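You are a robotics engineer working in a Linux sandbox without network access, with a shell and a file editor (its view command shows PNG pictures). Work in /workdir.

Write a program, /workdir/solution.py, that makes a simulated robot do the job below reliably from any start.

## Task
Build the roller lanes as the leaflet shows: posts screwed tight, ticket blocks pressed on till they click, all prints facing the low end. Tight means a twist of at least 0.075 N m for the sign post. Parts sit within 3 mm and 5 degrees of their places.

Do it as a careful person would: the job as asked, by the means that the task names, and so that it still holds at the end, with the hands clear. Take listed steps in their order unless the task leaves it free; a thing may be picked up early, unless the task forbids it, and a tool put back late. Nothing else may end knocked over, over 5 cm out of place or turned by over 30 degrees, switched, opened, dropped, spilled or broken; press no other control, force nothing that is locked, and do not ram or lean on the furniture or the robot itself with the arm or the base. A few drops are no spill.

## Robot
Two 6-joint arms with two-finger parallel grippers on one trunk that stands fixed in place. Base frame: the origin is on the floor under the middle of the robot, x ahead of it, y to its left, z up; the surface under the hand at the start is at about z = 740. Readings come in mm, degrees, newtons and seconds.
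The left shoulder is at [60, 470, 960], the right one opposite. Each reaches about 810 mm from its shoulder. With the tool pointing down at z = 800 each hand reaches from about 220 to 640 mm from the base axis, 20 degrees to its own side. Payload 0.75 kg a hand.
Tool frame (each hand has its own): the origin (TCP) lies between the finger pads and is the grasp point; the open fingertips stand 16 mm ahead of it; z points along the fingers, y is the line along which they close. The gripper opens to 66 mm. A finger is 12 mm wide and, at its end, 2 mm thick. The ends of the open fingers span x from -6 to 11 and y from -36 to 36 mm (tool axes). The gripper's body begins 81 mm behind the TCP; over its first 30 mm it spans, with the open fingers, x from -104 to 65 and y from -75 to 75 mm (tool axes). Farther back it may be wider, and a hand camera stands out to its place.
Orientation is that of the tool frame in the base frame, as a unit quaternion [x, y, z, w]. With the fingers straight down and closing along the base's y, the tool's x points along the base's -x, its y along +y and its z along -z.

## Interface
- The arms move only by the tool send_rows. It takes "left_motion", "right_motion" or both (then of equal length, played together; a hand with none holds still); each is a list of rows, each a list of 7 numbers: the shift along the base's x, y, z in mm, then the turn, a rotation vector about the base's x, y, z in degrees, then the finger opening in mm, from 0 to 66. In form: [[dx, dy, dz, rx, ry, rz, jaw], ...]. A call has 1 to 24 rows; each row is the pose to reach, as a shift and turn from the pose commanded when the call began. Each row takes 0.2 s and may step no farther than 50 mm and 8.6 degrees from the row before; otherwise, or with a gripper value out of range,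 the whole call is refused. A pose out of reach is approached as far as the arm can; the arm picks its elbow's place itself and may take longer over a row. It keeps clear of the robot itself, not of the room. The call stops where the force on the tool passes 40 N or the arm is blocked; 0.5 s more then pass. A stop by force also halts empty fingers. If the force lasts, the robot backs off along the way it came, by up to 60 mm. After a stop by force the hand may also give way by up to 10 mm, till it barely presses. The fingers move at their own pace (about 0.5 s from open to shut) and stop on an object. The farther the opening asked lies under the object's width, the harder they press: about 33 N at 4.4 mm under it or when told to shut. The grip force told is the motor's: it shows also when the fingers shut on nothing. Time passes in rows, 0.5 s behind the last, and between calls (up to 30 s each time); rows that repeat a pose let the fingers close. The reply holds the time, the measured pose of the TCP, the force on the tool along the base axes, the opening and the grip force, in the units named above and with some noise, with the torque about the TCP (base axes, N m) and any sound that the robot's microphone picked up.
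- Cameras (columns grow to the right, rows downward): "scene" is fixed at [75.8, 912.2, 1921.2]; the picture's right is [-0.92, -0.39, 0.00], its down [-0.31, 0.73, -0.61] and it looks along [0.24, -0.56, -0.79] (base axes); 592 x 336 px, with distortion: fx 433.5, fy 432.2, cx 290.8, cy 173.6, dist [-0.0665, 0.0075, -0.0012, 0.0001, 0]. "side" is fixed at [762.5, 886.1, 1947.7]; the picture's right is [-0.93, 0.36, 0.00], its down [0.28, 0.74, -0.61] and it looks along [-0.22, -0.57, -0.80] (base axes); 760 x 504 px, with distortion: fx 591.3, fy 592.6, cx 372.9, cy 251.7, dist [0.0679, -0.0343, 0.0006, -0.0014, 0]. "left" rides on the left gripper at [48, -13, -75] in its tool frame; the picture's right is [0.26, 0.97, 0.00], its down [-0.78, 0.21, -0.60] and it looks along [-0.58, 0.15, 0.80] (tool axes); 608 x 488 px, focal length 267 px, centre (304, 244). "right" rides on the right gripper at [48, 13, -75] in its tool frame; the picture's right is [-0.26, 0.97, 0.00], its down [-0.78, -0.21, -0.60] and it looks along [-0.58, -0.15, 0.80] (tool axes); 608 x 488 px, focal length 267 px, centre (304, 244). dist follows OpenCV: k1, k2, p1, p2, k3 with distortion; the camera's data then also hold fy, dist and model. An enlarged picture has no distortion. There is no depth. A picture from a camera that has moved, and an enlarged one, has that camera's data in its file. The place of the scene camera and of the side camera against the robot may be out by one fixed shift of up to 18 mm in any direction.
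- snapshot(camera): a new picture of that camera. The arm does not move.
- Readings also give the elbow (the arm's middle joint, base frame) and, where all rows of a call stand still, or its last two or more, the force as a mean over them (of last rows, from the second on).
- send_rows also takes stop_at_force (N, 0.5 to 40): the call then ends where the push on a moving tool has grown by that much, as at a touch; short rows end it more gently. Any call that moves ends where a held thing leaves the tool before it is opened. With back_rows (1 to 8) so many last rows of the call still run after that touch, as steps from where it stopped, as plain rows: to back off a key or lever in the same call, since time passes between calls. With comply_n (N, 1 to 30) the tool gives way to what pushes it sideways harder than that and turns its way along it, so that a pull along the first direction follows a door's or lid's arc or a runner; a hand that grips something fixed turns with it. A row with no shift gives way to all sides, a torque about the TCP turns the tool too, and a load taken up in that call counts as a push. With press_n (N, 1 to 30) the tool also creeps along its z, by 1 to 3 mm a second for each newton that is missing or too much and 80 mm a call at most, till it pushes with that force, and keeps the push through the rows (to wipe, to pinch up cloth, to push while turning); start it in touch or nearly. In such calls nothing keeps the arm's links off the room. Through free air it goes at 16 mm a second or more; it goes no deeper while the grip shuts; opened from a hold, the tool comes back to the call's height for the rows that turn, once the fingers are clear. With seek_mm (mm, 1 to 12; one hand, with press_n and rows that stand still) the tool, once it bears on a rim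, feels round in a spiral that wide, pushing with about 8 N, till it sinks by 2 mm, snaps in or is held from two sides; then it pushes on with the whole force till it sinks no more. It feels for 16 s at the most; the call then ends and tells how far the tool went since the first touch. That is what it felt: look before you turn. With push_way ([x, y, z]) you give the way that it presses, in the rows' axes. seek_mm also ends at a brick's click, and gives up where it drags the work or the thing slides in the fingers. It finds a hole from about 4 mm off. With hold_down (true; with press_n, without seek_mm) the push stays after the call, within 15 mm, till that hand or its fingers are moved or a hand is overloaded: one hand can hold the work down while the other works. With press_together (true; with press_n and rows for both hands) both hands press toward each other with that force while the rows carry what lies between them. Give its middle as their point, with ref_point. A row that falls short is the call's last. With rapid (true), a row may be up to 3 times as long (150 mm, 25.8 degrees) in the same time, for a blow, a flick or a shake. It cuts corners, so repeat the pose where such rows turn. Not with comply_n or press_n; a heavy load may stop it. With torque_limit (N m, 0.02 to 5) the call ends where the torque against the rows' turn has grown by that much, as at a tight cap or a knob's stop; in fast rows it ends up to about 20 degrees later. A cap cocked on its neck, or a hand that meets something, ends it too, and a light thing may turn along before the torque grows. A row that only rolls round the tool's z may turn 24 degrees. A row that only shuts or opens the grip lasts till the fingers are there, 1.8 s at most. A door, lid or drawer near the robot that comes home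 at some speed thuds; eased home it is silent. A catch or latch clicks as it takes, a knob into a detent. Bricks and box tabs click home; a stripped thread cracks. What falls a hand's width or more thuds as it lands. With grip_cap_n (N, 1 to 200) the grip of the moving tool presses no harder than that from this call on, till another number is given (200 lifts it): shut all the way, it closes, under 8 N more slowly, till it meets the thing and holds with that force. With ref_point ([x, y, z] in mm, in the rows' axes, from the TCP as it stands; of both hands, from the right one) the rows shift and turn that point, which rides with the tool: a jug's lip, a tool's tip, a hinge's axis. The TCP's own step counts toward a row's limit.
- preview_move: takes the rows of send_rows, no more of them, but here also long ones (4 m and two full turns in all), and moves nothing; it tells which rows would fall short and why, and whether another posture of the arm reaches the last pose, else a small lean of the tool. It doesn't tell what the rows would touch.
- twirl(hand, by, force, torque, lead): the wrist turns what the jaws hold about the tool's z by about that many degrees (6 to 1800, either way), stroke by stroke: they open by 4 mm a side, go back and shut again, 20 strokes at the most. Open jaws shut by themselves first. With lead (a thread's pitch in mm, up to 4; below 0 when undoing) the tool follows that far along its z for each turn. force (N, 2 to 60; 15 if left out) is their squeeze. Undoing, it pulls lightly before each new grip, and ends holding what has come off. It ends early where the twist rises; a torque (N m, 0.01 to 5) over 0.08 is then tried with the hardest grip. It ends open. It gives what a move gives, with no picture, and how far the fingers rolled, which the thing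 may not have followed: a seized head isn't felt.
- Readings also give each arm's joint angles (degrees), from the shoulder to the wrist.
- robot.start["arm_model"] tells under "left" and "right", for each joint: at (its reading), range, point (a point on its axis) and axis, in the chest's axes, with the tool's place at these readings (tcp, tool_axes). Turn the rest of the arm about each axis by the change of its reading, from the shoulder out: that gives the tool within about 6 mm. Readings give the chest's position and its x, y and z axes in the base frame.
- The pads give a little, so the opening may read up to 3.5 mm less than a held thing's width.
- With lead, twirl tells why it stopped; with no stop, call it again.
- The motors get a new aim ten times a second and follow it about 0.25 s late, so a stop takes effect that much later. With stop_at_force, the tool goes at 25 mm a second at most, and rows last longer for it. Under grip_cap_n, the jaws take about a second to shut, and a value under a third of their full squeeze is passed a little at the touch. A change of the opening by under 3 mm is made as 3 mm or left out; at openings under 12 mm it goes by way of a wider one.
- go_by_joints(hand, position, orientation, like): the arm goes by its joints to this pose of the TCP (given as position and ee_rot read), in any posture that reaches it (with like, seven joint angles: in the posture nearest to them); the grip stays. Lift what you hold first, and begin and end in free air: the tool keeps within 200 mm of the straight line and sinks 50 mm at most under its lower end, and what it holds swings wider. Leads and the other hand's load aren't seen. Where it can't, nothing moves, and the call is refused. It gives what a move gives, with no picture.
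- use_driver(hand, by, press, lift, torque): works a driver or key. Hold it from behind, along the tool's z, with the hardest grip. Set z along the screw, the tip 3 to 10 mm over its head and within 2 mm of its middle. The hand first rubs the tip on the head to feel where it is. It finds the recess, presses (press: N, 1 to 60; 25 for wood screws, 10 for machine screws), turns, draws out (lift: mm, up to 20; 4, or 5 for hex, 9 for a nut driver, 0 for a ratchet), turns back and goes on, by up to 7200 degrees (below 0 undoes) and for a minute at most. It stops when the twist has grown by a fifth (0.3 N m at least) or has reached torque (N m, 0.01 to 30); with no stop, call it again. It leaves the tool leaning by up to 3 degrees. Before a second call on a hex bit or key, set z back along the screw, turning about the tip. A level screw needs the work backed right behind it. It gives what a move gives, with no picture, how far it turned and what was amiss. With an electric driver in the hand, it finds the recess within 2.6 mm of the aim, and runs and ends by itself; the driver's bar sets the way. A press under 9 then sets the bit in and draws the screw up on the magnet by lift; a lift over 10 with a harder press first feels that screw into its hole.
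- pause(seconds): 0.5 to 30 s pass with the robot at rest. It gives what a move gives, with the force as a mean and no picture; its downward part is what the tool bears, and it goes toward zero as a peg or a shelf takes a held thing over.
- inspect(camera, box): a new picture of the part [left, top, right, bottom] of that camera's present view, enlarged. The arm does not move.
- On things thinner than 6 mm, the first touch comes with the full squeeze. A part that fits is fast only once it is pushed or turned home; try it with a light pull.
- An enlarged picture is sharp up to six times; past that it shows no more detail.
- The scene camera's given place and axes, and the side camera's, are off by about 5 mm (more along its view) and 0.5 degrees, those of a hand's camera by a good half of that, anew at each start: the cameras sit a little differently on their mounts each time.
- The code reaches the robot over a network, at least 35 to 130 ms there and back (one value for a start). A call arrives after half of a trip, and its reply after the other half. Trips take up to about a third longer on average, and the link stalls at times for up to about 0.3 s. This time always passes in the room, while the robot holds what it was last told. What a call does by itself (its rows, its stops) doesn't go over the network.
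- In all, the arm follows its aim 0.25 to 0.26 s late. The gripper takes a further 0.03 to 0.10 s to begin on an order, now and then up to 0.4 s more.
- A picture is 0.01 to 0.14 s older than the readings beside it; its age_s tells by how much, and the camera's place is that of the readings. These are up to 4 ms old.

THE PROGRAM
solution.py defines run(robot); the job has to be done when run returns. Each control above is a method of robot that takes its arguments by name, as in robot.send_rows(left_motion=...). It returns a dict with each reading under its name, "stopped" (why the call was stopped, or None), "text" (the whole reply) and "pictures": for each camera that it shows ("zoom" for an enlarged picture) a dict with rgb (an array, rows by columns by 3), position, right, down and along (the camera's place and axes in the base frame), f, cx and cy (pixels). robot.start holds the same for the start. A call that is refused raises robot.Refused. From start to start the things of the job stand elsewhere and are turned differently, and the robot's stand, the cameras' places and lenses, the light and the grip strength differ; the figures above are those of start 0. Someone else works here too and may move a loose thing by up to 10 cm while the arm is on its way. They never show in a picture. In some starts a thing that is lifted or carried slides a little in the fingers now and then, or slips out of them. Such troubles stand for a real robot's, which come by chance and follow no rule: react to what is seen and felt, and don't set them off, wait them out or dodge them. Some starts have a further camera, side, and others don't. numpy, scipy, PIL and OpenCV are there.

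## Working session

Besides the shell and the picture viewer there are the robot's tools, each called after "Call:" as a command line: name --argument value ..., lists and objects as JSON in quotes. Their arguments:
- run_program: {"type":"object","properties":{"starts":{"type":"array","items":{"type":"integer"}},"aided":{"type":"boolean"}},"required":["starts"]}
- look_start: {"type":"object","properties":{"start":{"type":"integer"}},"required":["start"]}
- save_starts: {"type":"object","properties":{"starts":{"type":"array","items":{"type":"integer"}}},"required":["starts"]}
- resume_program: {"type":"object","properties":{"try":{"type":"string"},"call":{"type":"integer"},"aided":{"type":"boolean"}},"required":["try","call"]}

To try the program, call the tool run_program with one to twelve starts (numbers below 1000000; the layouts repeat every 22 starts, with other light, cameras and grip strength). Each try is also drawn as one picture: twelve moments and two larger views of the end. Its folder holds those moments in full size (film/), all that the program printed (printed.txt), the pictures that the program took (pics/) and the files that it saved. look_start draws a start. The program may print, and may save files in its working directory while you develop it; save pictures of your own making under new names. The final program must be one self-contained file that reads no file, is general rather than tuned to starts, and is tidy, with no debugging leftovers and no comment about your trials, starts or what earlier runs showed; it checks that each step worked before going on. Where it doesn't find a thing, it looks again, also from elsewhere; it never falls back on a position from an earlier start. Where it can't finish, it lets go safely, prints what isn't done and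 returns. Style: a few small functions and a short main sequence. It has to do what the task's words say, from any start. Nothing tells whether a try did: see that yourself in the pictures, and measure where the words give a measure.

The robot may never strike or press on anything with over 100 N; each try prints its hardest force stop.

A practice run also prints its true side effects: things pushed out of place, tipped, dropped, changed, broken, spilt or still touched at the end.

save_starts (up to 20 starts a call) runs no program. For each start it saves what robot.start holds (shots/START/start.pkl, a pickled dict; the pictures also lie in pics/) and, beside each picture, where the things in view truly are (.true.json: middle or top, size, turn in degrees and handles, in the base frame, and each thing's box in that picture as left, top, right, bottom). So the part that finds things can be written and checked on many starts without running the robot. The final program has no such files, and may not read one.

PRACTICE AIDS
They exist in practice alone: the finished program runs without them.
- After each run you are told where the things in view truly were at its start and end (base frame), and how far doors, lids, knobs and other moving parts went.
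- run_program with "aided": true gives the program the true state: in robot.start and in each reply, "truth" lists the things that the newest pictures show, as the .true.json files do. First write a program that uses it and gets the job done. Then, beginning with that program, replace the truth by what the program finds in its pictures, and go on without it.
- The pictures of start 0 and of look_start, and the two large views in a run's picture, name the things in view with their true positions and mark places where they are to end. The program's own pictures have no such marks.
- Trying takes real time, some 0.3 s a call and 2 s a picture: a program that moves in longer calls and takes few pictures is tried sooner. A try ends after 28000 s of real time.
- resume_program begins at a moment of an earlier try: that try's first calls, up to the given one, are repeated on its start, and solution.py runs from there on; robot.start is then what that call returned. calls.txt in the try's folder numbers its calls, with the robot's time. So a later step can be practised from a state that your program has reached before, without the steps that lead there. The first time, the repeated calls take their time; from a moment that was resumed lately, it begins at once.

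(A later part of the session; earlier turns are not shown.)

View /workdir/tmp/m.jpg

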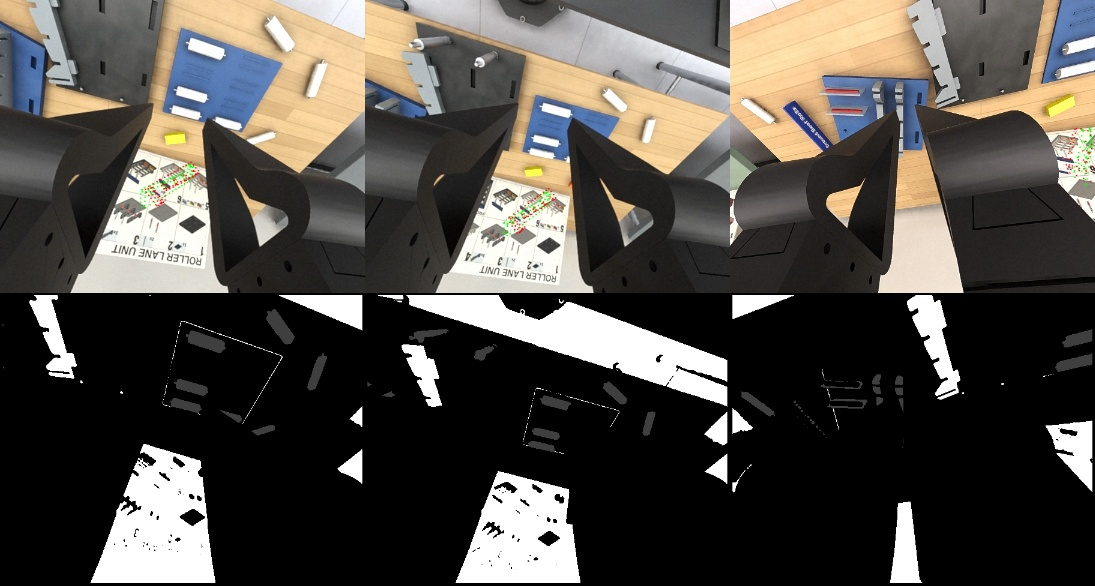

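```bash
cd /workdir && wc -l src/*.py dev/common.py && cat src/g_world.py src/h_find.py
```

```text
   102 src/a_geom.py
    97 src/b_shapes.py
    41 src/c_parts.py
   218 src/d_arm.py
   187 src/e_sight.py
    27 src/f_calib.py
   149 src/g_world.py
   156 src/h_find.py
   167 src/i_plan.py
   242 src/j_bench.py
   244 src/k_skills.py
   225 src/l_fasten.py
    74 src/m_main.py
    95 dev/common.py
  2024 total


# ---------------------------------------------------------------- the things on the table

PALM_SPANS = [((-30, 30), (-75, 75), (-111, -78)), ((-28, 28), (-58, 58), (-78, -62)), ((-104, -30), (-25, 25), (-135, -81)),
              ((30, 66), (-32, 32), (-100, -64)), ((-42, 42), (-42, 42), (-235, -111))]
PALM = Shape([corners(*spans) for spans in PALM_SPANS])
PALM_POINTS = np.vstack([corners(*(np.linspace(a, b, (b - a) // 26 + 2) for a, b in spans)) for spans in PALM_SPANS])


@lru_cache(maxsize=32)
def hand(opening):
    return fingers(opening) + PALM


def apart(one, here, other, there):
    """About how far two shapes are from each other."""
    into = inverse(here) @ there
    return min(one.distance(carry(into, other.cloud)).min(), other.distance(carry(inverse(into), one.cloud)).min())


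def spins(axis, step):
    return np.array([pose(by=axis * degrees) for degrees in range(0, 360, step)])


def pinch(points, axis, width, depth, cost=0.0, rolls=(np.eye(4),), step=10):
    """Grips that close along an axis, from all sides: the tool's pose, the point held, the width and a cost."""
    first = np.cross(axis, Z if axis[2] == 0 else X)
    frame = pose(by=np.column_stack([first, axis, np.cross(first, axis)]))
    flips = spins(Z, 180) if len(rolls) == 1 else [np.eye(4)]
    return [(roll @ pose(point) @ frame @ flip @ tilt @ pose((-2.5, 0, -depth)), point, width, cost)
            for point in points for roll in rolls for flip in flips for tilt in spins(Y, step)]


class Kind:
    """A sort of thing: its shape, its colours, how it can lie, its way into its seat, its grips and symmetries.

    The way is the height at which it enters, the height under which it is home, and the push that it may need.
    A mark is a patch on a face (its middle and two half sides) that bears a print or a hole (1) or is plain (-1).
    """

    def __init__(self, name, shape, colours, rests=(0 * X,), way=(0, 0, 0), grips=(), same=(np.eye(4),), marks=()):
        self.name, self.shape, self.colours, (self.entry, self.home, self.push) = name, shape, colours.split(), way
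        self.same, self.marks, self.unusual = np.array(same), marks, 0.25 * (name == "header")
        self.middle = (shape.cloud.min(0) + shape.cloud.max(0)) / 2
        self.rests = [pose(by=by) @ pose(-self.middle) for by in rests]
        self.rests = [shifted(rest, -carry(rest, shape.cloud)[:, 2].min() * UP) for rest in self.rests]
        self.grips, self.points, self.widths, self.costs = (np.array([grip[k] for grip in grips]) for k in range(4))

    @cached_property
    def likeness(self):
        """For each grip a number that it shares with those that the part's symmetry makes the same."""
        return ((self.same[:, None] @ self.grips).reshape(len(self.same), -1, 16) @ np.sqrt(np.arange(2, 18))).min(0).round(3)

    def opening(self, k, play=12):
        return min(self.widths[k] + play, 66)

    @lru_cache(maxsize=None)
    def fits(self, k):
        """Whether the open hand in this grip stays clear of the part itself."""
        return apart(hand(self.opening(k)), self.grips[k], self.shape, np.eye(4)) > 1.5


ROLLS, SPINS = spins(X, 15), spins(Z, 15)
BLOCK_GRIPS = (pinch([(0, 0, 21)], Y, 18, 6) + pinch([(x, 0, 24) for x in (-18, -9, 0, 9, 18)], Y, 18, 8, 0.4)
               + pinch([(x, 0, 28) for x in (-12, 0, 12)], Y, 18, 10, 1, step=5)
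               + pinch([(x, 0, 16) for x in (-18, 0, 18)], Z, 32, 11, 0.2)
               + pinch([(x, y, 16) for x in (-18, 0, 18) for y in (-4, 4)], Z, 32, 11, 0.7)
               + pinch([(x, y, 16) for x in (-24, 24) for y in (-3, 3)], Z, 32, 11, 1.2)
               + pinch([(0, y, 16) for y in (-3, 3)], X, 60, 11, 2))
BLOCK_MARKS = [((0, -9, 16), 24 * X, 12 * Z, 1), ((0, 9, 16), 12 * Z, 24 * X, -1),
               ((0, 0, 0), 5 * Y, 9 * X, 1), ((0, 0, 32), 9 * X, 5 * Y, -1)]
KINDS = {kind.name: kind for kind in (
    Kind("deck", DECK, "dark grey"),
    Kind("mat", MAT, "blue white"),
    Kind("holder", HOLDER, "blue grey dark red"),
    Kind("post", POST, "pale grey dark", [90 * X], (11.5, 7.5, 7), same=SPINS,
         grips=pinch([(0, 0, 70)], Y, 15, 6, 0, SPINS) + pinch([(0, 0, 92), (0, 0, 44)], Y, 15, 6, 0.3, SPINS)),
    Kind("rail", RAIL, "pale grey dark", [90 * Y, -90 * Y], (11, 2.5, 8),
         grips=pinch([(0, 12, 27), (0, -36, 22)], X, 16, 5) + pinch([(0, 60, 32), (0, -78, 42)], X, 16, 5, 0.8)
         + pinch([(0, 12, 20)], Z, 40, 10, 1)),
    Kind("roller", ROLLER, "white", way=(24.5, 9, 0), same=np.concatenate([ROLLS, ROLLS @ flat(0, 0, 0, 180)]),
         grips=pinch([(0, 0, 0)], Y, 22, 9.5, 0, ROLLS) + pinch([(0, 0, 0)], Y, 22, 13, 0.5, ROLLS)
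         + pinch([(-22, 0, 0), (22, 0, 0)], Y, 22, 13, 0.8, ROLLS)),
    Kind("stop", STOP, "red", [90 * X], (50.5, 9, 0), same=spins(Z, 180),
         grips=pinch([(0, 0, 42)], Y, 9, 7) + pinch([(-24, 0, 42), (24, 0, 42)], Y, 9, 7, 0.8)
         + pinch([(-30, 0, 30), (0, 0, 30), (30, 0, 30)], Z, 60, 14, 1)),
    Kind("yellow block", BLOCK, "yellow", [0 * X, 90 * X, 90 * Y], (12, 5, 6), BLOCK_GRIPS, marks=BLOCK_MARKS),
    Kind("orange block", BLOCK, "orange", [0 * X, 90 * X, 90 * Y], (12, 5, 6), BLOCK_GRIPS, marks=BLOCK_MARKS),
    Kind("header", HEADER, "navy", [0 * X, 90 * X, -122 * X], (19, 8, 0),
         marks=[((0, -14, 25), 75 * X, 12 * Z, 1), ((0, -10, 34), 8 * Z, 75 * X, -1)],
         grips=pinch([(0, -12, 34)], Y, 4, 4) + pinch([(-35, -12, 34), (35, -12, 34)], Y, 4, 4, 0.5)
         + pinch([(-70, -12, 34), (70, -12, 34)], Y, 4, 4, 1.2) + pinch([(x, -11, 25) for x in (-40, 0, 40)], Z, 50, 5, 1)
         + pinch([(x, -8, 25) for x in (-40, 0, 40)], Z, 50, 10, 2.5)
         + pinch([(x, -12, 43) for x in (-50, 0, 50)], Y, 4, 6, 1.5)))}


class Thing:
    """A part or a fixture; one that sits in a fixture or a hand has its pose given in that one's frame."""

    def __init__(self, kind, local, fixture=None):
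        self.kind, self.shape, self.local, self.fixture = kind, kind.shape, local, fixture
        self.examined, self.fast, self.grip = not kind.marks, False, None

    @property
    def place(self):
        return self.fixture.place @ self.local if self.fixture else self.local

    @property
    def middle(self):
        return carry(self.place, self.kind.middle)


CORNER, CELL, SIZE = np.array([100.0, -850.0]), 2.0, np.array([425, 850])
GRID = np.dstack([*np.meshgrid(*(CORNER[k] + CELL * np.arange(SIZE[k]) for k in (0, 1))), np.zeros(SIZE[::-1])])


def cells(points):
    return np.rint((points[..., :2] - CORNER) / CELL).clip(0, SIZE - 1).astype(np.int32)


def grown(image, by):
    return cv2.dilate(image, cv2.getStructuringElement(cv2.MORPH_ELLIPSE, (2 * round(by / CELL) + 1,) * 2))


def heights(things, ground=TABLE):
    result = np.full(SIZE[::-1], ground, np.float32)
    solids = [carry(thing.place, solid) for thing in things for solid in thing.shape.solids]
    for solid in sorted(solids, key=lambda s: s[:, 2].max()):
        cv2.fillConvexPoly(result, cv2.convexHull(cells(solid)), solid[:, 2].max())
    return result


class Relief:
    """The heights of things over the table and the shapes in the air, for a quick test of where a hand may be."""

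    def __init__(self, things, ground, aloft=()):
        tops = heights(things, ground)
        self.tops, self.aloft = {margin: grown(tops, margin) for margin in (0, 2, 4, 10)}, aloft

    def room(self, points, margin=10):
        """How far some points keep above all that is there, or within a margin beside them."""
        column, row = cells(points).T
        above = points[:, 2] - self.tops[margin][row, column]
        return min([above.min()] + [shape.distance(carry(inverse(at), points)).min() for shape, at in self.aloft])

    def admits(self, tool, opening, least=0.5, margin=2):
        return (self.room(carry(tool, fingers(opening).cloud), margin) > least
                and self.room(carry(tool, PALM_POINTS), 10 if margin else 4) > 5)


# ---------------------------------------------------------------- finding things

def mosaic(views, colours, z):
    """How much of some colours the views show over each cell of the table, at a height."""
    total, weight, grid = 0.0, 1e-16, np.float32(GRID + z * UP)
    for view in views:
        into = np.float32(inverse(view.camera))
        seen = cv2.transform(grid, into[:3])
        at = np.float32(view.pixels(seen))
        masks = np.uint8(np.dstack([view.clear, np.any([view.colours[colour] for colour in colours], 0)]))
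        clear, coloured = cv2.split(cv2.remap(masks, at, None, cv2.INTER_NEAREST))
        trust = clear * (seen[..., 2] > 15) / np.einsum("ijk,ijk->ij", seen, seen) ** 2
        total, weight = total + trust * coloured, weight + trust
    return np.float32(total / weight)


def patches(mask, least, area):
    """The parts of a mask that are at least so wide and so large."""
    wide = grown(1 - grown(1 - np.uint8(mask), least / 2), least / 2)
    _, labels, stats, _ = cv2.connectedComponentsWithStats(wide)
    return wide * (stats[labels, cv2.CC_STAT_AREA] * CELL ** 2 > area)


def filled(points, size=SIZE):
    return cv2.fillConvexPoly(np.zeros(size[::-1], np.float32), cv2.convexHull(np.int32(points)), 1)


def best_cover(mask, points):
    """The flat pose at which the outline of some points covers a mask best, with least of the mask around it."""
    half, best = int(length(points[:, :2]).max() / CELL) + 8, (-np.inf, None)
    for yaw in np.arange(0, 180, 6):
        inside = filled(np.rint(carry(flat(0, 0, 0, yaw), points)[:, :2] / CELL + half), (2 * half + 1,) * 2)
        around = grown(inside, 14) - grown(inside, 4)
        score = cv2.filter2D(mask, -1, inside / inside.sum() - 0.8 * around / around.sum(), borderType=0)
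        at = np.unravel_index(score.argmax(), score.shape)
        if score[at] > best[0]:
            best = score[at], flat(*GRID[at], yaw)
    return best


def facing(camera, place, mark):
    """How squarely a camera looks at a mark."""
    middle, across, up, _ = mark
    return unit(carry(inverse(place), camera[:3, 3]) - middle) @ unit(np.cross(across, up))


def marks_agree(view, kind, place):
    """From 1 down to -1 for each mark in view: whether prints and holes show where they should, and only there."""
    total, grid = 0.0, lattice((1, 1), (15, 15))
    for mark in kind.marks:
        middle, across, up, sign = mark
        seen = carry(inverse(view.camera) @ place, middle + grid @ [across, up])
        shown = view.shows(seen)
        if facing(view.camera, place, mark) > 0.3 and shown.mean() > 0.75:
            light = view.pick(view.smooth, view.pixels(seen[shown]))[:, :2].sum(1)
            ramp = np.c_[grid[shown], np.ones(len(light))]
            share, faint = (50, 0.45) if kind.name == "header" else (12, 0.11)
            dim, bright = np.percentile(light / (ramp @ np.linalg.lstsq(ramp, light, rcond=None)[0]), [share, 85])
            total += sign * np.clip(1.8 * ((1 - dim / bright) / faint - 1), -1, 1)
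    return total


def best_fit(views, shape, guess, lattices, spread, hiders=(), reaches=(10, 6, 4, 3, 2, 2)):
    """The best fit from a guess and from scans round it, which grow wider while no fit is good."""
    fits = [Fit(views, shape, guess, spread, reaches, hiders)]
    for steps in lattices:
        fits += [Fit(views, shape, start, spread, reaches, hiders) for start in scan(views[0], shape, guess, steps, hiders)]
        best = max(fits, key=lambda fit: fit.count * fit.share)
        if best.share > 0.68:
            break
    return best


def consensus(views, kind, shape, base, rest, hiders):
    """How well the nearest views show a thing that rests near a base, and the pose that they give it."""
    def worth(view):
        seen = carry(inverse(view.camera) @ base @ rest, shape.cloud)
        return view.shows(seen).mean() ** 2 / length(seen).mean()

    views, steps = sorted(views, key=worth)[-3:], lattice((10, 10, 0, 0, 0, 4), (9, 9, 1, 1, 1, 3))
    fits = [best_fit([view], shape.at(rest), base, [steps], (4, 4, 3, 1, 2, 3), hiders, (5, 3, 2)) for view in views]
    weights = np.array([fit.count * fit.share for fit in fits]) + 1e-6
    shares = [fit.share + 0.1 * marks_agree(view, kind, fit.place @ rest) for view, fit in zip(views, fits)]
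    step = np.average([step_of(inverse(base) @ fit.place) for fit in fits], 0, weights)
    return np.average(shares, weights=weights), stepped(base, step) @ rest


def locate(views, kind, shape, count, free, ground, hiders):
    """The places of so many things of a kind on the free cells of the table, or of as many as show."""
    outlines, places = [carry(rest, kind.shape.cloud) for rest in kind.rests], []
    masks = [mosaic(views, kind.colours, TABLE + np.clip(14, top / 2, top)) for top in np.max(outlines, 1)[:, 2]]
    for _ in range(count + 3):
        found = []
        for rest, points, mask in zip(kind.rests, outlines, masks):
            cover, where = best_cover(mask * free, points)
            under = filled(cells(carry(where, points)))
            for flip in (0, 180) if cover > 0.3 else ():
                base = where @ flat(0, 0, np.average(ground, weights=under), flip)
                share, place = consensus(views, kind, shape, base, rest, hiders)
                found.append((share + 0.2 * cover - kind.unusual * (rest is not kind.rests[0]), place, under))
        if not found or sum(score > 0.88 for score, _ in places) == count:
            break
        score, place, under = max(found, key=lambda f: f[0])
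        free = free * (1 - grown(under, 2))
        places.append((score, place))
    say("  locate", kind.name, np.array([score for score, _ in places]))
    return [place for score, place in sorted(places, key=lambda p: -p[0])[:count] if score > 0.68]


def unexplained(view, colour, things):
    """Where a view shows a colour; it counts for little where known things may be the cause."""
    known = sum(view.cover(thing.shape, inverse(view.camera) @ thing.place) for thing in things if thing.kind.entry)
    return np.float32((view.colours[colour] & view.clear) * np.where(cv2.dilate(np.uint8(known), np.ones((5, 5))), 0.25, 1))


def hunt(views, kind, things, spots, ground):
    """Breeds the pose, on top of the known things, in which a part covers most of its unexplained colour.

    It gives that pose and the middle of the coloured points.
    """
    draw, tops = np.random.default_rng(len(things)), -grown(-heights(things, ground), 4)
    masks = [unexplained(view, kind.colours[0], things) for view in views]
    points = np.float32(draw.choice(kind.shape.cloud, 50) - kind.middle)
    spots, turns = draw.choice(spots, 30000), Rotation.random(30000, random_state=0).as_matrix()
    for spread in np.geomspace(12, 1.5, 12):
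        cloud = np.float32(points @ turns.transpose(0, 2, 1) + spots[:, None])
        gap = (cloud[..., 2] - tops[cells(cloud)[..., 1], cells(cloud)[..., 0]]).min(1)
        fall = np.outer(gap - gap.clip(0, 10), UP)
        cloud, spots = np.float32(cloud - fall[:, None]), spots - fall
        shown = sum(view.pick(cv2.GaussianBlur(mask, (0, 0), spread / 2), view.pixels(cv2.transform(cloud, inverse(view.camera)[:3])))
                    for view, mask in zip(views, masks))
        best = np.argsort(-shown.sum(1))[:300].repeat(12)
        found = pose(spots[best[0]], turns[best[0]]), np.average(cloud[best[0]], 0, shown[best[0]] ** 2 + 1e-9)
        noise = draw.normal(0, spread, (2, len(best), 3)) * draw.uniform(size=(len(best), 1))
        spots, turns = spots[best] + noise[0], turn(2 * noise[1]) @ turns[best]
    return found[0] @ pose(-kind.middle), found[1]


def make_out(views, kind, guesses, hiders):
    """How well the views show a part in the best of some rough poses, and the pose that they give it."""
    def worth(view):
        return len(view.samples(kind.shape, guesses[0], hiders)[0])

    near, centred = sorted(views, key=worth)[-5:], kind.shape.at(pose(-kind.middle))
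    fits = [Fit(near, centred, guess @ pose(kind.middle), (4, 4, 4, 6, 6, 6), (10, 6, 4, 3), hiders) for guess in guesses]
    place = max(fits, key=lambda fit: fit.count * fit.share).place
    base = flat(*place[:3, 3], yaw_of(place))
    return consensus(near, kind, kind.shape, base, inverse(base) @ place @ pose(-kind.middle), hiders)


def twins(kind, place, pivot):
    """The poses that give a part much the same outline: rolled round its length, and end for end."""
    across, _, along = place[:3, np.argsort(np.ptp(kind.shape.cloud, axis=0))].T
    return [about(pivot, roll * along) @ about(pivot, flip * across) @ place for roll in range(0, 360, 30) for flip in (0, 180)]
```

```bash
cd /workdir && cat src/j_bench.py src/k_skills.py
```

```text
# ---------------------------------------------------------------- knowing the table

STOCK = ([("rail", flat(x, 0, 0)) for x in (0, 50, 100)] + [("post", flat(x, 40, 0)) for x in (160, 215)]
         + [("stop", flat(185, y, -12)) for y in (-35, -85)])
COUNTS = {"deck": 1, "mat": 1, "holder": 1, "yellow block": 1, "orange block": 1, "header": 1, "roller": 8,
          "rail": 3, "post": 2, "stop": 2}
SURVEY = [(270, 430, 0), (420, 430, 0), (500, 420, 22), (480, 150, 22), (410, 160, 0), (270, 150, 0)]


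class Bench:
    """The two arms and all that is known of the table."""

    def __init__(self, robot):
        self.robot, self.arms = robot, [Arm(robot, "left"), Arm(robot, "right")]
        self.things, self.ground, self.table, self.troubles = [], TABLE, None, 0

    def other(self, arm):
        return self.arms[arm is self.arms[0]]

    def all(self, name):
        return [thing for thing in self.things if thing.kind.name == name]

    def one(self, name):
        for thing in self.all(name):
            return thing
        raise Trouble("the %s is not to be seen" % name)

    def seated(self, name, seat):
        return next((thing for thing in self.all(name) if thing.fixture is self.one("deck")
                     and length((thing.local - seat)[:3, 3]) < 1), None)

    def held(self, arm):
        return next((thing for thing in self.things if thing.fixture is arm), None)

    def lying(self, *without):
        return [thing for thing in self.things if thing not in without and thing.fixture not in (*self.arms, *without)]

    def loose(self):
        return [thing for thing in self.things if thing.kind.entry and not thing.fixture]

    def relief(self, *without):
        return Relief(self.lying(*without), self.ground)

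    def hiders(self, near, *without):
        return [(thing.shape, thing.place) for thing in self.lying(*without) if length(thing.middle - near) < 200]

    def whole(self, fixture, *without):
        """A fixture's shape with all that sits in it."""
        return sum((thing.shape.at(thing.local) for thing in self.things
                    if thing.fixture is fixture and thing not in without), fixture.shape)

    def go(self, arm, goal):
        other, load = self.other(arm), self.held(arm)
        aloft = [(hand(round(other.width)), other.tool)] + [(t.shape, t.place) for t in self.things if t.fixture is other]
        travel(arm, goal, Relief(self.lying(), self.ground, aloft),
               carry(load.local, load.shape.cloud) if load else np.empty((0, 3)))

    def park(self, arm):
        if length(arm.miss(arm.home)) > 30:
            self.go(arm, arm.home)


def snap(arm, part=None):
    reply = arm.robot.inspect(camera=arm.side, box=list(part)) if part else arm.robot.snapshot(camera=arm.side)
    return View(arm, reply["pictures"]["zoom" if part else arm.side])


def level(where, z):
    return flat(*where[:2, 3], z, yaw_of(where))


def viewpoint(arm, target, heading, lean, toward, distance):
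    """A tool pose whose camera sees a target over the finger tips."""
    tool = pointing((0, 0, 0), heading, lean, toward)
    return shifted(tool, target - tool[:3, :3] @ (arm.lens[:3, 3] + distance * unit([-0.32, 0.08 * arm.sign, 1])))


def tour(bench, poses):
    """Pictures from some poses for each arm, while the other one keeps away."""
    views = []
    for arm in bench.arms:
        bench.park(bench.other(arm))
        for tool in poses(arm):
            bench.go(arm, tool)
            views.append(snap(arm).behind(bench.held(arm)))
    return views


def overview(bench):
    return tour(bench, lambda arm: [raised(arm, pointing((x, arm.sign * y, 1090), 0, lean), 0) for x, y, lean in SURVEY])


def table_in(views):
    """The cells that show wood, and those of the whole table top."""
    wood = mosaic(views, ["wood"], TABLE) > 0.5
    return wood, filled(np.argwhere(patches(wood, 14, 16000))[:, ::-1])


def round_about(arm, deck):
    """Ten unlike poses from which an arm's camera sees the deck."""
    draws = np.random.default_rng(2).uniform((-50, -50, -200, 0, -110, 230), (50, 50, 70, 35, 20, 400), (1500, 6))
    tools = (viewpoint(arm, deck[:3, 3] + (x, y, 0), arm.sign * heading, lean, arm.sign * toward, distance)
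             for x, y, heading, lean, toward, distance in draws)
    tools = itertools.islice((tool for tool in tools if tool[2, 3] > 930 and tool[0, 3] < 600 and arm.spare(tool) > 8), 10)
    return sorted(tools, key=lambda tool: arm.joints(tool)[5])


def learn_arms(bench, views):
    """Calibrates both arms on the deck, which some first views show."""
    outline = carry(KINDS["deck"].rests[0], DECK.cloud)
    deck = level(best_cover(mosaic(views, KINDS["deck"].colours, DECK_TOP) * table_in(views)[1], outline)[1], DECK_TOP)
    views, free = tour(bench, lambda arm: round_about(arm, deck)), (20, 20, 20, 5, 5, 5)
    for steps in (lattice((48, 48, 0, 0, 0, 8), (29, 29, 1, 1, 1, 5)), lattice((12, 12, 0, 0, 0, 2), (9, 9, 1, 1, 1, 3))):
        fits = [best_fit([view], DECK, deck, [steps], free, reaches=(16, 10, 6, 4, 3, 2, 2)) for view in views]
        turned = [Fit([view], DECK, fit.place @ flat(0, 0, 0, 180), free, (4, 3, 2)) for view, fit in zip(views, fits)]
        say("  flip", sum(fit.count for fit in fits), sum(fit.count for fit in turned), np.array([fit.share for fit in fits]))
        if sum(fit.count for fit in turned) > sum(fit.count for fit in fits):
            fits, deck = turned, deck @ flat(0, 0, 0, 180)
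        sights = [sight_of(view, fit) for view, fit in zip(views, fits) if fit.share > 0.6]
        if min(sum(view.arm is arm for view, _, _ in sights) for arm in bench.arms) < 3:
            raise Trouble("the deck is not to be seen")
        deck, misses = calibrate(bench.arms, sights, deck)
        say("  calibrated", misses)


def take_stock(bench, views):
    """Finds the fixtures, the loose parts and, as rising ground, whatever else stands on the table."""
    wood, bench.table = table_in(views)
    free, ground = bench.table, heights([])
    bench.things = [thing for thing in bench.things if thing.fixture or thing.kind.name in ("deck", "holder")]
    for name, count in COUNTS.items():
        kind, known = KINDS[name], bench.all(name)
        if name == "yellow block":
            strange = patches(free * ~wood * (grown(ground, 10) == TABLE), 60, 20000)
            bench.ground = TABLE + 2 * CELL * cv2.distanceTransform(strange, cv2.DIST_L2, 3)
            free = bench.table * (1 - grown(strange, 6))
        if name in ("deck", "holder"):
            find_fixture(bench, views, kind, free * (ground == TABLE))
        elif count > len(known):
            taken = heights([thing for thing in bench.lying() if thing.kind.name != "mat"]) > TABLE
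            hiders = [(thing.shape, thing.place) for thing in bench.lying()]
            bench.things += [Thing(kind, place)
                             for place in locate(views, kind, kind.shape, count - len(known), free * ~taken, ground, hiders)]
        if name in ("deck", "mat", "holder"):
            ground = heights(bench.all(name), ground)


def find_fixture(bench, views, kind, free):
    if not bench.all(kind.name):
        bench.things.append(Thing(kind, np.eye(4)))
        bench.things += [Thing(KINDS[name], seat, bench.things[-1]) for name, seat in STOCK if kind.name == "holder"]
    fixture = bench.one(kind.name)
    places = locate(views, kind, bench.whole(fixture), 1, free, heights([]), ())
    if not places:
        raise Trouble("the %s is not to be seen" % kind.name)
    fixture.local = level(places[0], DECK_TOP if kind.name == "deck" else HOLDER_TOP)


def wider_view(bench, view, shape, place):
    """A picture from a pose near by that shows more of a shape; the hand comes back after it."""
    arm, here, trial = view.arm, view.tool, copy(view)

    def worth(tool):
        trial.read = arm.joints(tool) - arm.offsets
        shown = min(len(trial.samples(shape, place)[0]), 450)
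        return shown - length((tool - here)[:3, 3]) / 2 - 4 * length(turn_of(tool @ inverse(here)))

    tools = [shifted(here, step[:3] + 80 * UP) @ pose(by=step[3] * Y) for step in lattice((80, 80, 25, 20), (3, 3, 2, 3))]
    bench.go(arm, max((tool for tool in tools if arm.spare(tool) > 3), key=worth, default=here))
    view = snap(arm).behind(bench.held(arm))
    bench.go(arm, here)
    return view


def sight_fixture(bench, view, fixture):
    """A fixture's pose as a hand's camera shows it, which cancels the arm's own error there."""
    shape, views = bench.whole(fixture), [view.behind(bench.held(view.arm))]
    if len(views[0].samples(shape, fixture.place)[0]) < 220:
        views.insert(0, wider_view(bench, views[0], shape, fixture.place))
    lattices = lattice((9, 9, 0, 0, 0, 2), (9, 9, 1, 1, 1, 3)), lattice((21, 21, 0, 0, 0, 7), (17, 17, 1, 1, 1, 9))
    fit = best_fit(views, shape, fixture.place, lattices, (2, 2, 2, 0.6, 0.6, 0.8))
    say("  fixture", fixture.kind.name, len(views), "%.2f" % fit.share, fit.count, step_of(inverse(fixture.place) @ fit.place), fit.doubt)
    show(views, [(shape, fit.place)])
    if fit.share < 0.4:
        raise Trouble("the %s is not where it was" % fixture.kind.name)
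    fixture.local = level(fit.place, fixture.local[2, 3])
    return fit.place


def sight_part(views, thing, hiders, spread=(4, 4, 2.5, 1.5, 1.5, 4)):
    """The pose of a loose part, or of one in the other hand."""
    guess = flat(*thing.middle, yaw_of(thing.place))
    shape = thing.shape.at(inverse(guess) @ thing.place)
    fit = best_fit(views, shape, guess, [lattice((10, 10, 0, 0, 0, 8), (11, 11, 1, 1, 1, 5))], spread, hiders, (8, 5, 3, 2, 2))
    say("  part", thing.kind.name, "%.2f" % fit.share, fit.count, step_of(inverse(guess) @ fit.place), fit.doubt)
    show(views, [(shape, fit.place)], hiders)
    if fit.share < 0.4:
        raise Trouble("the %s is not where it was" % thing.kind.name)
    return fit.place @ inverse(guess) @ thing.place


def sight_held(views, thing):
    """Finds where a part really sits in the fingers: they centre it, but it can slide along the pads and swing."""
    if views[0].width < 1.2:
        raise Trouble("the %s has slipped out" % thing.kind.name)
    thing.local = stepped(np.eye(4), step_of(thing.local @ thing.grip) * [1, 0, 1, 0, 1, 0]) @ inverse(thing.grip)
    shape, tool = thing.shape.at(thing.local), views[0].tool
    lattices = lattice((10, 0, 8, 0, 14, 0), (17, 1, 9, 1, 23, 1)), lattice((22, 0, 14, 0, 45, 0), (23, 1, 13, 1, 31, 1))
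    fit = best_fit(views, shape, tool, lattices, (3, 0.6, 3, 0.8, 4, 0.8))
    say("  held", thing.kind.name, "%.2f" % fit.share, fit.count, step_of(inverse(views[0].tool) @ fit.place), fit.doubt)
    show(views, [(shape, fit.place)])
    if fit.share < 0.4:
        raise Trouble("the %s can't be made out in the hand" % thing.kind.name)
    thing.local = inverse(tool) @ fit.place @ thing.local


def examine(bench, thing):
    """Reads from close by which way round a printed part lies."""
    kind, relief, looks = thing.kind, bench.relief(), []
    pairs = list(zip(kind.marks[::2], kind.marks[1::2]))
    for arm, heading, lean, toward in itertools.product(bench.arms, range(0, 360, 30), (0, 20, 40), range(0, 360, 45)):
        tool = viewpoint(arm, thing.middle, heading, lean, toward, 230)
        square = min(max(facing(tool @ arm.lens, thing.place, mark) for mark in pair) for pair in pairs)
        if square > 0.35 and arm.spare(tool) > 6 and relief.admits(tool, 66, 25):
            looks.append((min(square, 0.65) - strain(arm, tool) / 20, arm, tool))
    for _, arm, tool in sorted(looks, key=lambda look: -look[0])[:40:min(len(looks) // 4 + 1, 10)]:
        bench.park(bench.other(arm))
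        bench.go(arm, tool)
        column, row = carry(inverse(arm.lens) @ inverse(arm.tool), thing.middle)[:2] * 267 / 220 + (304, 244)
        half = 30 + 1.2 * length(kind.shape.cloud - kind.middle).max()
        view = snap(arm, np.clip([column - half, row - half, column + half, row + half], 0, [608, 488] * 2).astype(int).tolist())
        place = sight_part([view], thing, bench.hiders(thing.middle, thing))
        pivot = np.mean([mark[0] for mark in kind.marks[:2]], 0)
        twins = [place @ about(pivot, by) for by in (0 * Z, 180 * Z, 180 * X, 180 * Y)[:2 * len(pairs)]]
        scores = [marks_agree(view, kind, twin) for twin in twins]
        say("  marks", np.array(scores))
        if max(scores) > max(len(pairs) - 0.5, sorted(scores)[-2] + 1):
            thing.local, thing.examined = twins[np.argmax(scores)], True
            return
    raise Trouble("the print of the %s can't be made out" % kind.name)


# ---------------------------------------------------------------- handling

BETWEEN = (152, 70, 456, 314)


def withdraw(arm):
    arm.line(backed(arm.tool, 20), pace=6)
    arm.line(raised(arm, arm.tool, 50))


def close_on(arm, tool, opening, width, name, askance=0):
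    """Moves in along the fingers and shuts them on something of a known width."""
    arm.grip(opening)
    arm.line(backed(tool, 16), pace=15)
    arm.approach(backed(tool, 12), within=0.8, tries=4, way=tool[:3, 2])
    arm.advance(backed(tool, 12), tool, 5)
    say("  at grip", arm.miss(tool))
    if length(arm.miss(tool)) > 7:
        raise Trouble("something is in the way to the %s" % name)
    if length(arm.miss(tool)) > 1.5:
        arm.advance(arm.tool, tool, 2)
        say("  at grip again", arm.miss(tool))
    arm.grip(0)
    state(arm, "  shut")
    if not max(width - 4, 1.2) < arm.width < width + 2.5 + askance / 3:
        raise Trouble("the fingers missed the %s" % name)


def pick(bench, thing, grip):
    """Looks at a part, takes it and lifts it. A grip from aslant goes down till a finger touches the table."""
    arm, kind, relief, holder = grip.arm, thing.kind, bench.relief(), thing.fixture
    hovers = (raised(arm, backed(askew(kind, thing.place, grip.k, grip.nudge), 55), up) for up in range(0, 200, 15))
    bench.park(bench.other(arm))
    arm.grip(66)
    bench.go(arm, next(tool for tool in hovers if relief.admits(tool, 66, 8)))
    if holder:
        place = sight_fixture(bench, snap(arm), holder) @ thing.local
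    else:
        place = thing.local = sight_part([snap(arm)], thing, bench.hiders(thing.middle, thing))
    tool = askew(kind, place, grip.k, grip.nudge)
    room = bench.relief(thing).room(carry(tool, fingers(grip.opening).cloud), 0)
    sink = np.clip(room + 1, 0, 3) if grip.nudge[1] and room < 6 else 0
    bench.things.remove(thing)
    close_on(arm, shifted(tool, -sink * UP), grip.opening, kind.widths[grip.k], kind.name, length(grip.nudge))
    bench.things.append(thing)
    thing.fixture, thing.grip = arm, kind.grips[grip.k]
    thing.local = inverse(thing.grip) if grip.nudge.any() else inverse(arm.tool) @ place
    arm.line(raised(arm, arm.tool, min(kind.entry + 12, 24) if holder else 12), pace=4)
    state(arm, "  lifted")
    arm.line(raised(arm, arm.tool, 40))
    if grip.nudge.any():
        sight_held([snap(arm)], thing)


def hand_over(bench, thing, offer, k, taker):
    giver, kind = thing.fixture, thing.kind
    bench.park(taker)
    bench.go(giver, offer)
    sight_held([snap(giver)], thing)
    taker.grip(66)
    bench.go(taker, backed(thing.place @ kind.grips[k], 55))
    place = sight_part([snap(taker)], thing, [(hand(round(giver.width)), giver.tool)], (4, 4, 4, 1.5, 1.5, 1.5))
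    close_on(taker, place @ kind.grips[k], kind.opening(k), kind.widths[k], kind.name)
    thing.local, thing.fixture, thing.grip = inverse(taker.tool) @ place, taker, kind.grips[k]
    giver.grip(min(giver.width + 16, 66))
    giver.line(backed(giver.tool, 60), pace=10)
    state(taker, "  has it")
    bench.park(giver)


def best_place(arm, thing, places, relief):
    """Of some places for a held part, the one that suits the hand best, and its cost."""
    tools = places @ inverse(thing.local)
    costs, opening = strain(arm, tools, thing.kind.entry + 15), min(round(arm.width) + 6, 66)
    for margin, least, toll in ((2, 0.5, 0), (0, -1.5, 2)):
        for n, in cheapest(costs, DEAR + 2):
            if relief.admits(tools[n], opening, least, margin):
                return places[n], costs[n] + toll
    return None, np.inf


def lower(arm, tool, point, height, push=0):
    """Comes in line over a pose and goes down in stages till the hand is held up; gives the height that is left."""
    arm.line(shifted(tool, (height + 11) * UP))
    arm.approach(shifted(tool, height * UP), point)
    say("  over", arm.miss(shifted(tool, height * UP), point), turn_of(tool @ inverse(arm.tool)))
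    stages = np.linspace(height, -3, int(height / 7) + 2)
    for above, below in zip(stages, stages[1:]):
        arm.advance(shifted(tool, above * UP), shifted(tool, below * UP), 3)
        say("    stage %.1f" % below, arm.miss(shifted(tool, below * UP), point), arm.force)
        if -arm.miss(tool, point)[2] > below + (4 if arm.force[2] > 5 else 9):
            break
    if push:
        arm.press(-push * UP, point)
    state(arm, "  lowered %s" % arm.miss(tool, point))
    return -arm.miss(tool, point)[2]


def insert(bench, thing, seat, aside):
    """Carries a held part over its seat on the deck, lowers it and lets go; gives whether it went in."""
    arm, kind, deck, relief = thing.fixture, thing.kind, bench.one("deck"), bench.relief()
    bench.go(arm, raised(arm, deck.place @ seat @ inverse(thing.local), kind.entry + 25))
    views = [snap(arm, BETWEEN), snap(arm)]
    sight_held(views, thing)
    place = sight_fixture(bench, views[1], deck) @ pose((*aside, 0)) @ seat
    if best_place(arm, thing, place[None], relief)[0] is None:
        return False
    tool, arm.snapped = place @ inverse(thing.local), False
    if lower(arm, tool, thing.local[:3, 3], kind.entry + 3, kind.push) > kind.home:
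        show([snap(arm)], [])
        arm.relax()
        arm.line(shifted(tool, (kind.entry + 12) * UP), pace=5)
        return False
    thing.local, thing.fixture, thing.fast = seat, deck, arm.snapped
    let_go(arm, relief)
    check_seat(bench, arm, thing)
    return True


def check_seat(bench, arm, thing):
    view = snap(arm)
    seat = sight_fixture(bench, view, thing.fixture) @ thing.local
    hiders = [(bench.whole(thing.fixture, thing), seat @ inverse(thing.local))]
    fit = Fit([view], thing.shape, seat, (1, 1, 4, 2, 2, 2), (8, 5, 3, 2, 2), hiders)
    say("  seat", thing.kind.name, "%.2f" % fit.share, fit.count, step_of(inverse(seat) @ fit.place), fit.doubt)
    show([view], [(thing.shape, fit.place)], hiders)


def let_go(arm, relief):
    openings = [min(round(arm.width) + play, 66) for play in (14, 11, 8)]
    arm.relax()
    arm.grip(next((opening for opening in openings if relief.admits(arm.tool, opening, -1)), openings[-1]))
    withdraw(arm)


def free_spots(bench, thing, arm, avoid=0):
    """Flat poses on the table, near an arm, that leave a part well away from all else."""
    near_deck = grown(heights(bench.all("deck")), 50) > TABLE
    taken = (heights(bench.lying(thing), bench.ground) > TABLE) | (bench.table == 0) | (avoid > 0) | near_deck
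    room = CELL * cv2.distanceTransform(np.uint8(~taken), cv2.DIST_L2, 5)
    spots = GRID[::10, ::10][room[::10, ::10] > length(thing.shape.cloud - thing.kind.middle).max() + 20]
    spots = spots[np.argsort(abs(length((spots - arm.shoulder)[:, :2]) - 400) + length((spots - thing.middle)[:, :2]) / 4)]
    return np.reshape([flat(*spot[:2], TABLE, yaw) for spot in spots[:12] for yaw in range(0, 360, 45)], (-1, 4, 4))


def lay_down(bench, thing, place):
    arm, relief = thing.fixture, bench.relief()
    bench.go(arm, raised(arm, place @ inverse(thing.local), 35))
    with suppress(Trouble):
        sight_held([snap(arm)], thing)
    lower(arm, place @ inverse(thing.local), thing.local[:3, 3], 8)
    thing.local, thing.fixture = shifted(place, (thing.place - place)[:3, 3] * [1, 1, 0]), None
    let_go(arm, relief)


def get_rid_of(bench, thing):
    """Lays a held part on the table in any way that the grip allows."""
    ways = (np.array(thing.kind.rests)[:, None] @ thing.kind.same).reshape(-1, 1, 4, 4)
    places = (free_spots(bench, thing, thing.fixture) @ ways).reshape(-1, 4, 4)
    place, _ = best_place(thing.fixture, thing, places, bench.relief())
    if place is None:
        raise Trouble("no room to lay the %s down" % thing.kind.name)
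    lay_down(bench, thing, place)


def in_the_way(bench, thing):
    """The loose part that lies most in the way of the nearer hand."""
    shoulder = min((arm.shoulder for arm in bench.arms), key=lambda shoulder: length(shoulder - thing.middle))
    front = thing.middle + 60 * unit((shoulder - thing.middle) * [1, 1, 0])
    return min((other for other in bench.loose() if other is not thing), default=None,
               key=lambda other: length(carry(other.place, other.shape.cloud) - front).min())


def move_aside(bench, thing, avoid=0, upright=False, others=2):
    """Takes a part and lays it down elsewhere, if need be after some others; gives whether it is within reach."""
    rest = inverse(flat(*thing.middle[:2], carry(thing.place, thing.shape.cloud)[:, 2].min())) @ thing.place
    spots = np.vstack([free_spots(bench, thing, arm, avoid) for arm in bench.arms])
    places = np.vstack([spots @ way for way in (thing.kind.rests[:1] if upright else [rest])])
    sets = [Sets(arm, thing.kind, places, bench.relief(thing)) for arm in bench.arms]
    _, grip = choose(bench, [thing], sets)
    if grip:
        pick(bench, thing, grip)
        lay_down(bench, thing, ready(bench, thing, sets))
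        return True
    other = others and in_the_way(bench, thing)
    return bool(other) and move_aside(bench, other, avoid, others=0) and move_aside(bench, thing, avoid, upright, others - 1)


def choose(bench, things, sets):
    """The part that is easiest to bring to a place and its first grip, if there is one."""
    ways, best = [sets], (2 * DEAR, things[0], None)
    for _ in range(2):
        ways.append([Relay(arm, onward) for arm, onward in zip(bench.arms, ways[-1][::-1])])
    for nudged, hops, enough in ((0, 0, 1.2), (0, 1, 3.5), (1, 0, 4), (1, 1, 6), (0, 2, 9), (1, 2, 12)):
        for thing, onward in itertools.product(things, ways[hops]):
            if best[0] > enough:
                cost, grip = plan(Takes(onward.arm, thing, bench.relief(thing), nudged), onward, best[0])
                best = (cost, thing, grip) if grip else best
    if best[2]: say("plan", best[1].kind.name, best[1].middle, "%.1f" % best[0], best[2].arm.side, best[2].nudge, step_of(best[1].kind.grips[best[2].k]))
    return best[1:]


def ready(bench, thing, sets):
    """Passes a held part between the hands till one can set it down well; gives the place for that."""
    for passes in range(4):
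        arm = thing.fixture
        place, cost = best_place(arm, thing, sets[0].places, sets[0].relief)
        own, other = sets[::arm.sign]
        ways = (meeting(arm, thing.local, arm.width, onward) for onward in (other, Relay(other.arm, own)))
        way = next((way for way in ways if way[0] + 2 < cost), None) if cost > 3.5 and passes < 3 else None
        if not way:
            break
        say("hand over", cost, way[0], step_of(way[1]), step_of(thing.kind.grips[way[2]]))
        hand_over(bench, thing, *way[1:], other.arm)
    if place is None:
        get_rid_of(bench, thing)
        raise Trouble("the %s can't be set down in this grip" % thing.kind.name)
    say("insert", arm.side, "%.1f" % cost)
    return place


def install(bench, name, seat):
    """Brings a part of a kind into a seat on the deck, by way of the other hand if need be."""
    deck = bench.one("deck")
    base = inverse(deck.place)
    sets = [Sets(arm, KINDS[name], deck.place @ seat @ KINDS[name].same, bench.relief()) for arm in bench.arms]
    things = [thing for thing in bench.all(name) if thing.fixture is not deck]
    if not things:
        raise Trouble("a %s is missing" % name)
    thing = next((thing for thing in things if thing.fixture in bench.arms), None)
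    if not thing:
        for unread in (thing for thing in things if not thing.examined):
            examine(bench, unread)
        thing, grip = choose(bench, things, sets)
        if not grip:
            move_aside(bench, thing, upright=True)
            raise Trouble("the %s lay badly" % name)
        pick(bench, thing, grip)
    for aside in ((0, 0), (1, 0), (-1, 0), (0, 2), (0, -2), (2, 0), (-2, 0)):
        if insert(bench, thing, base @ ready(bench, thing, sets), aside):
            return
    raise Trouble("the %s doesn't go in" % name)
```

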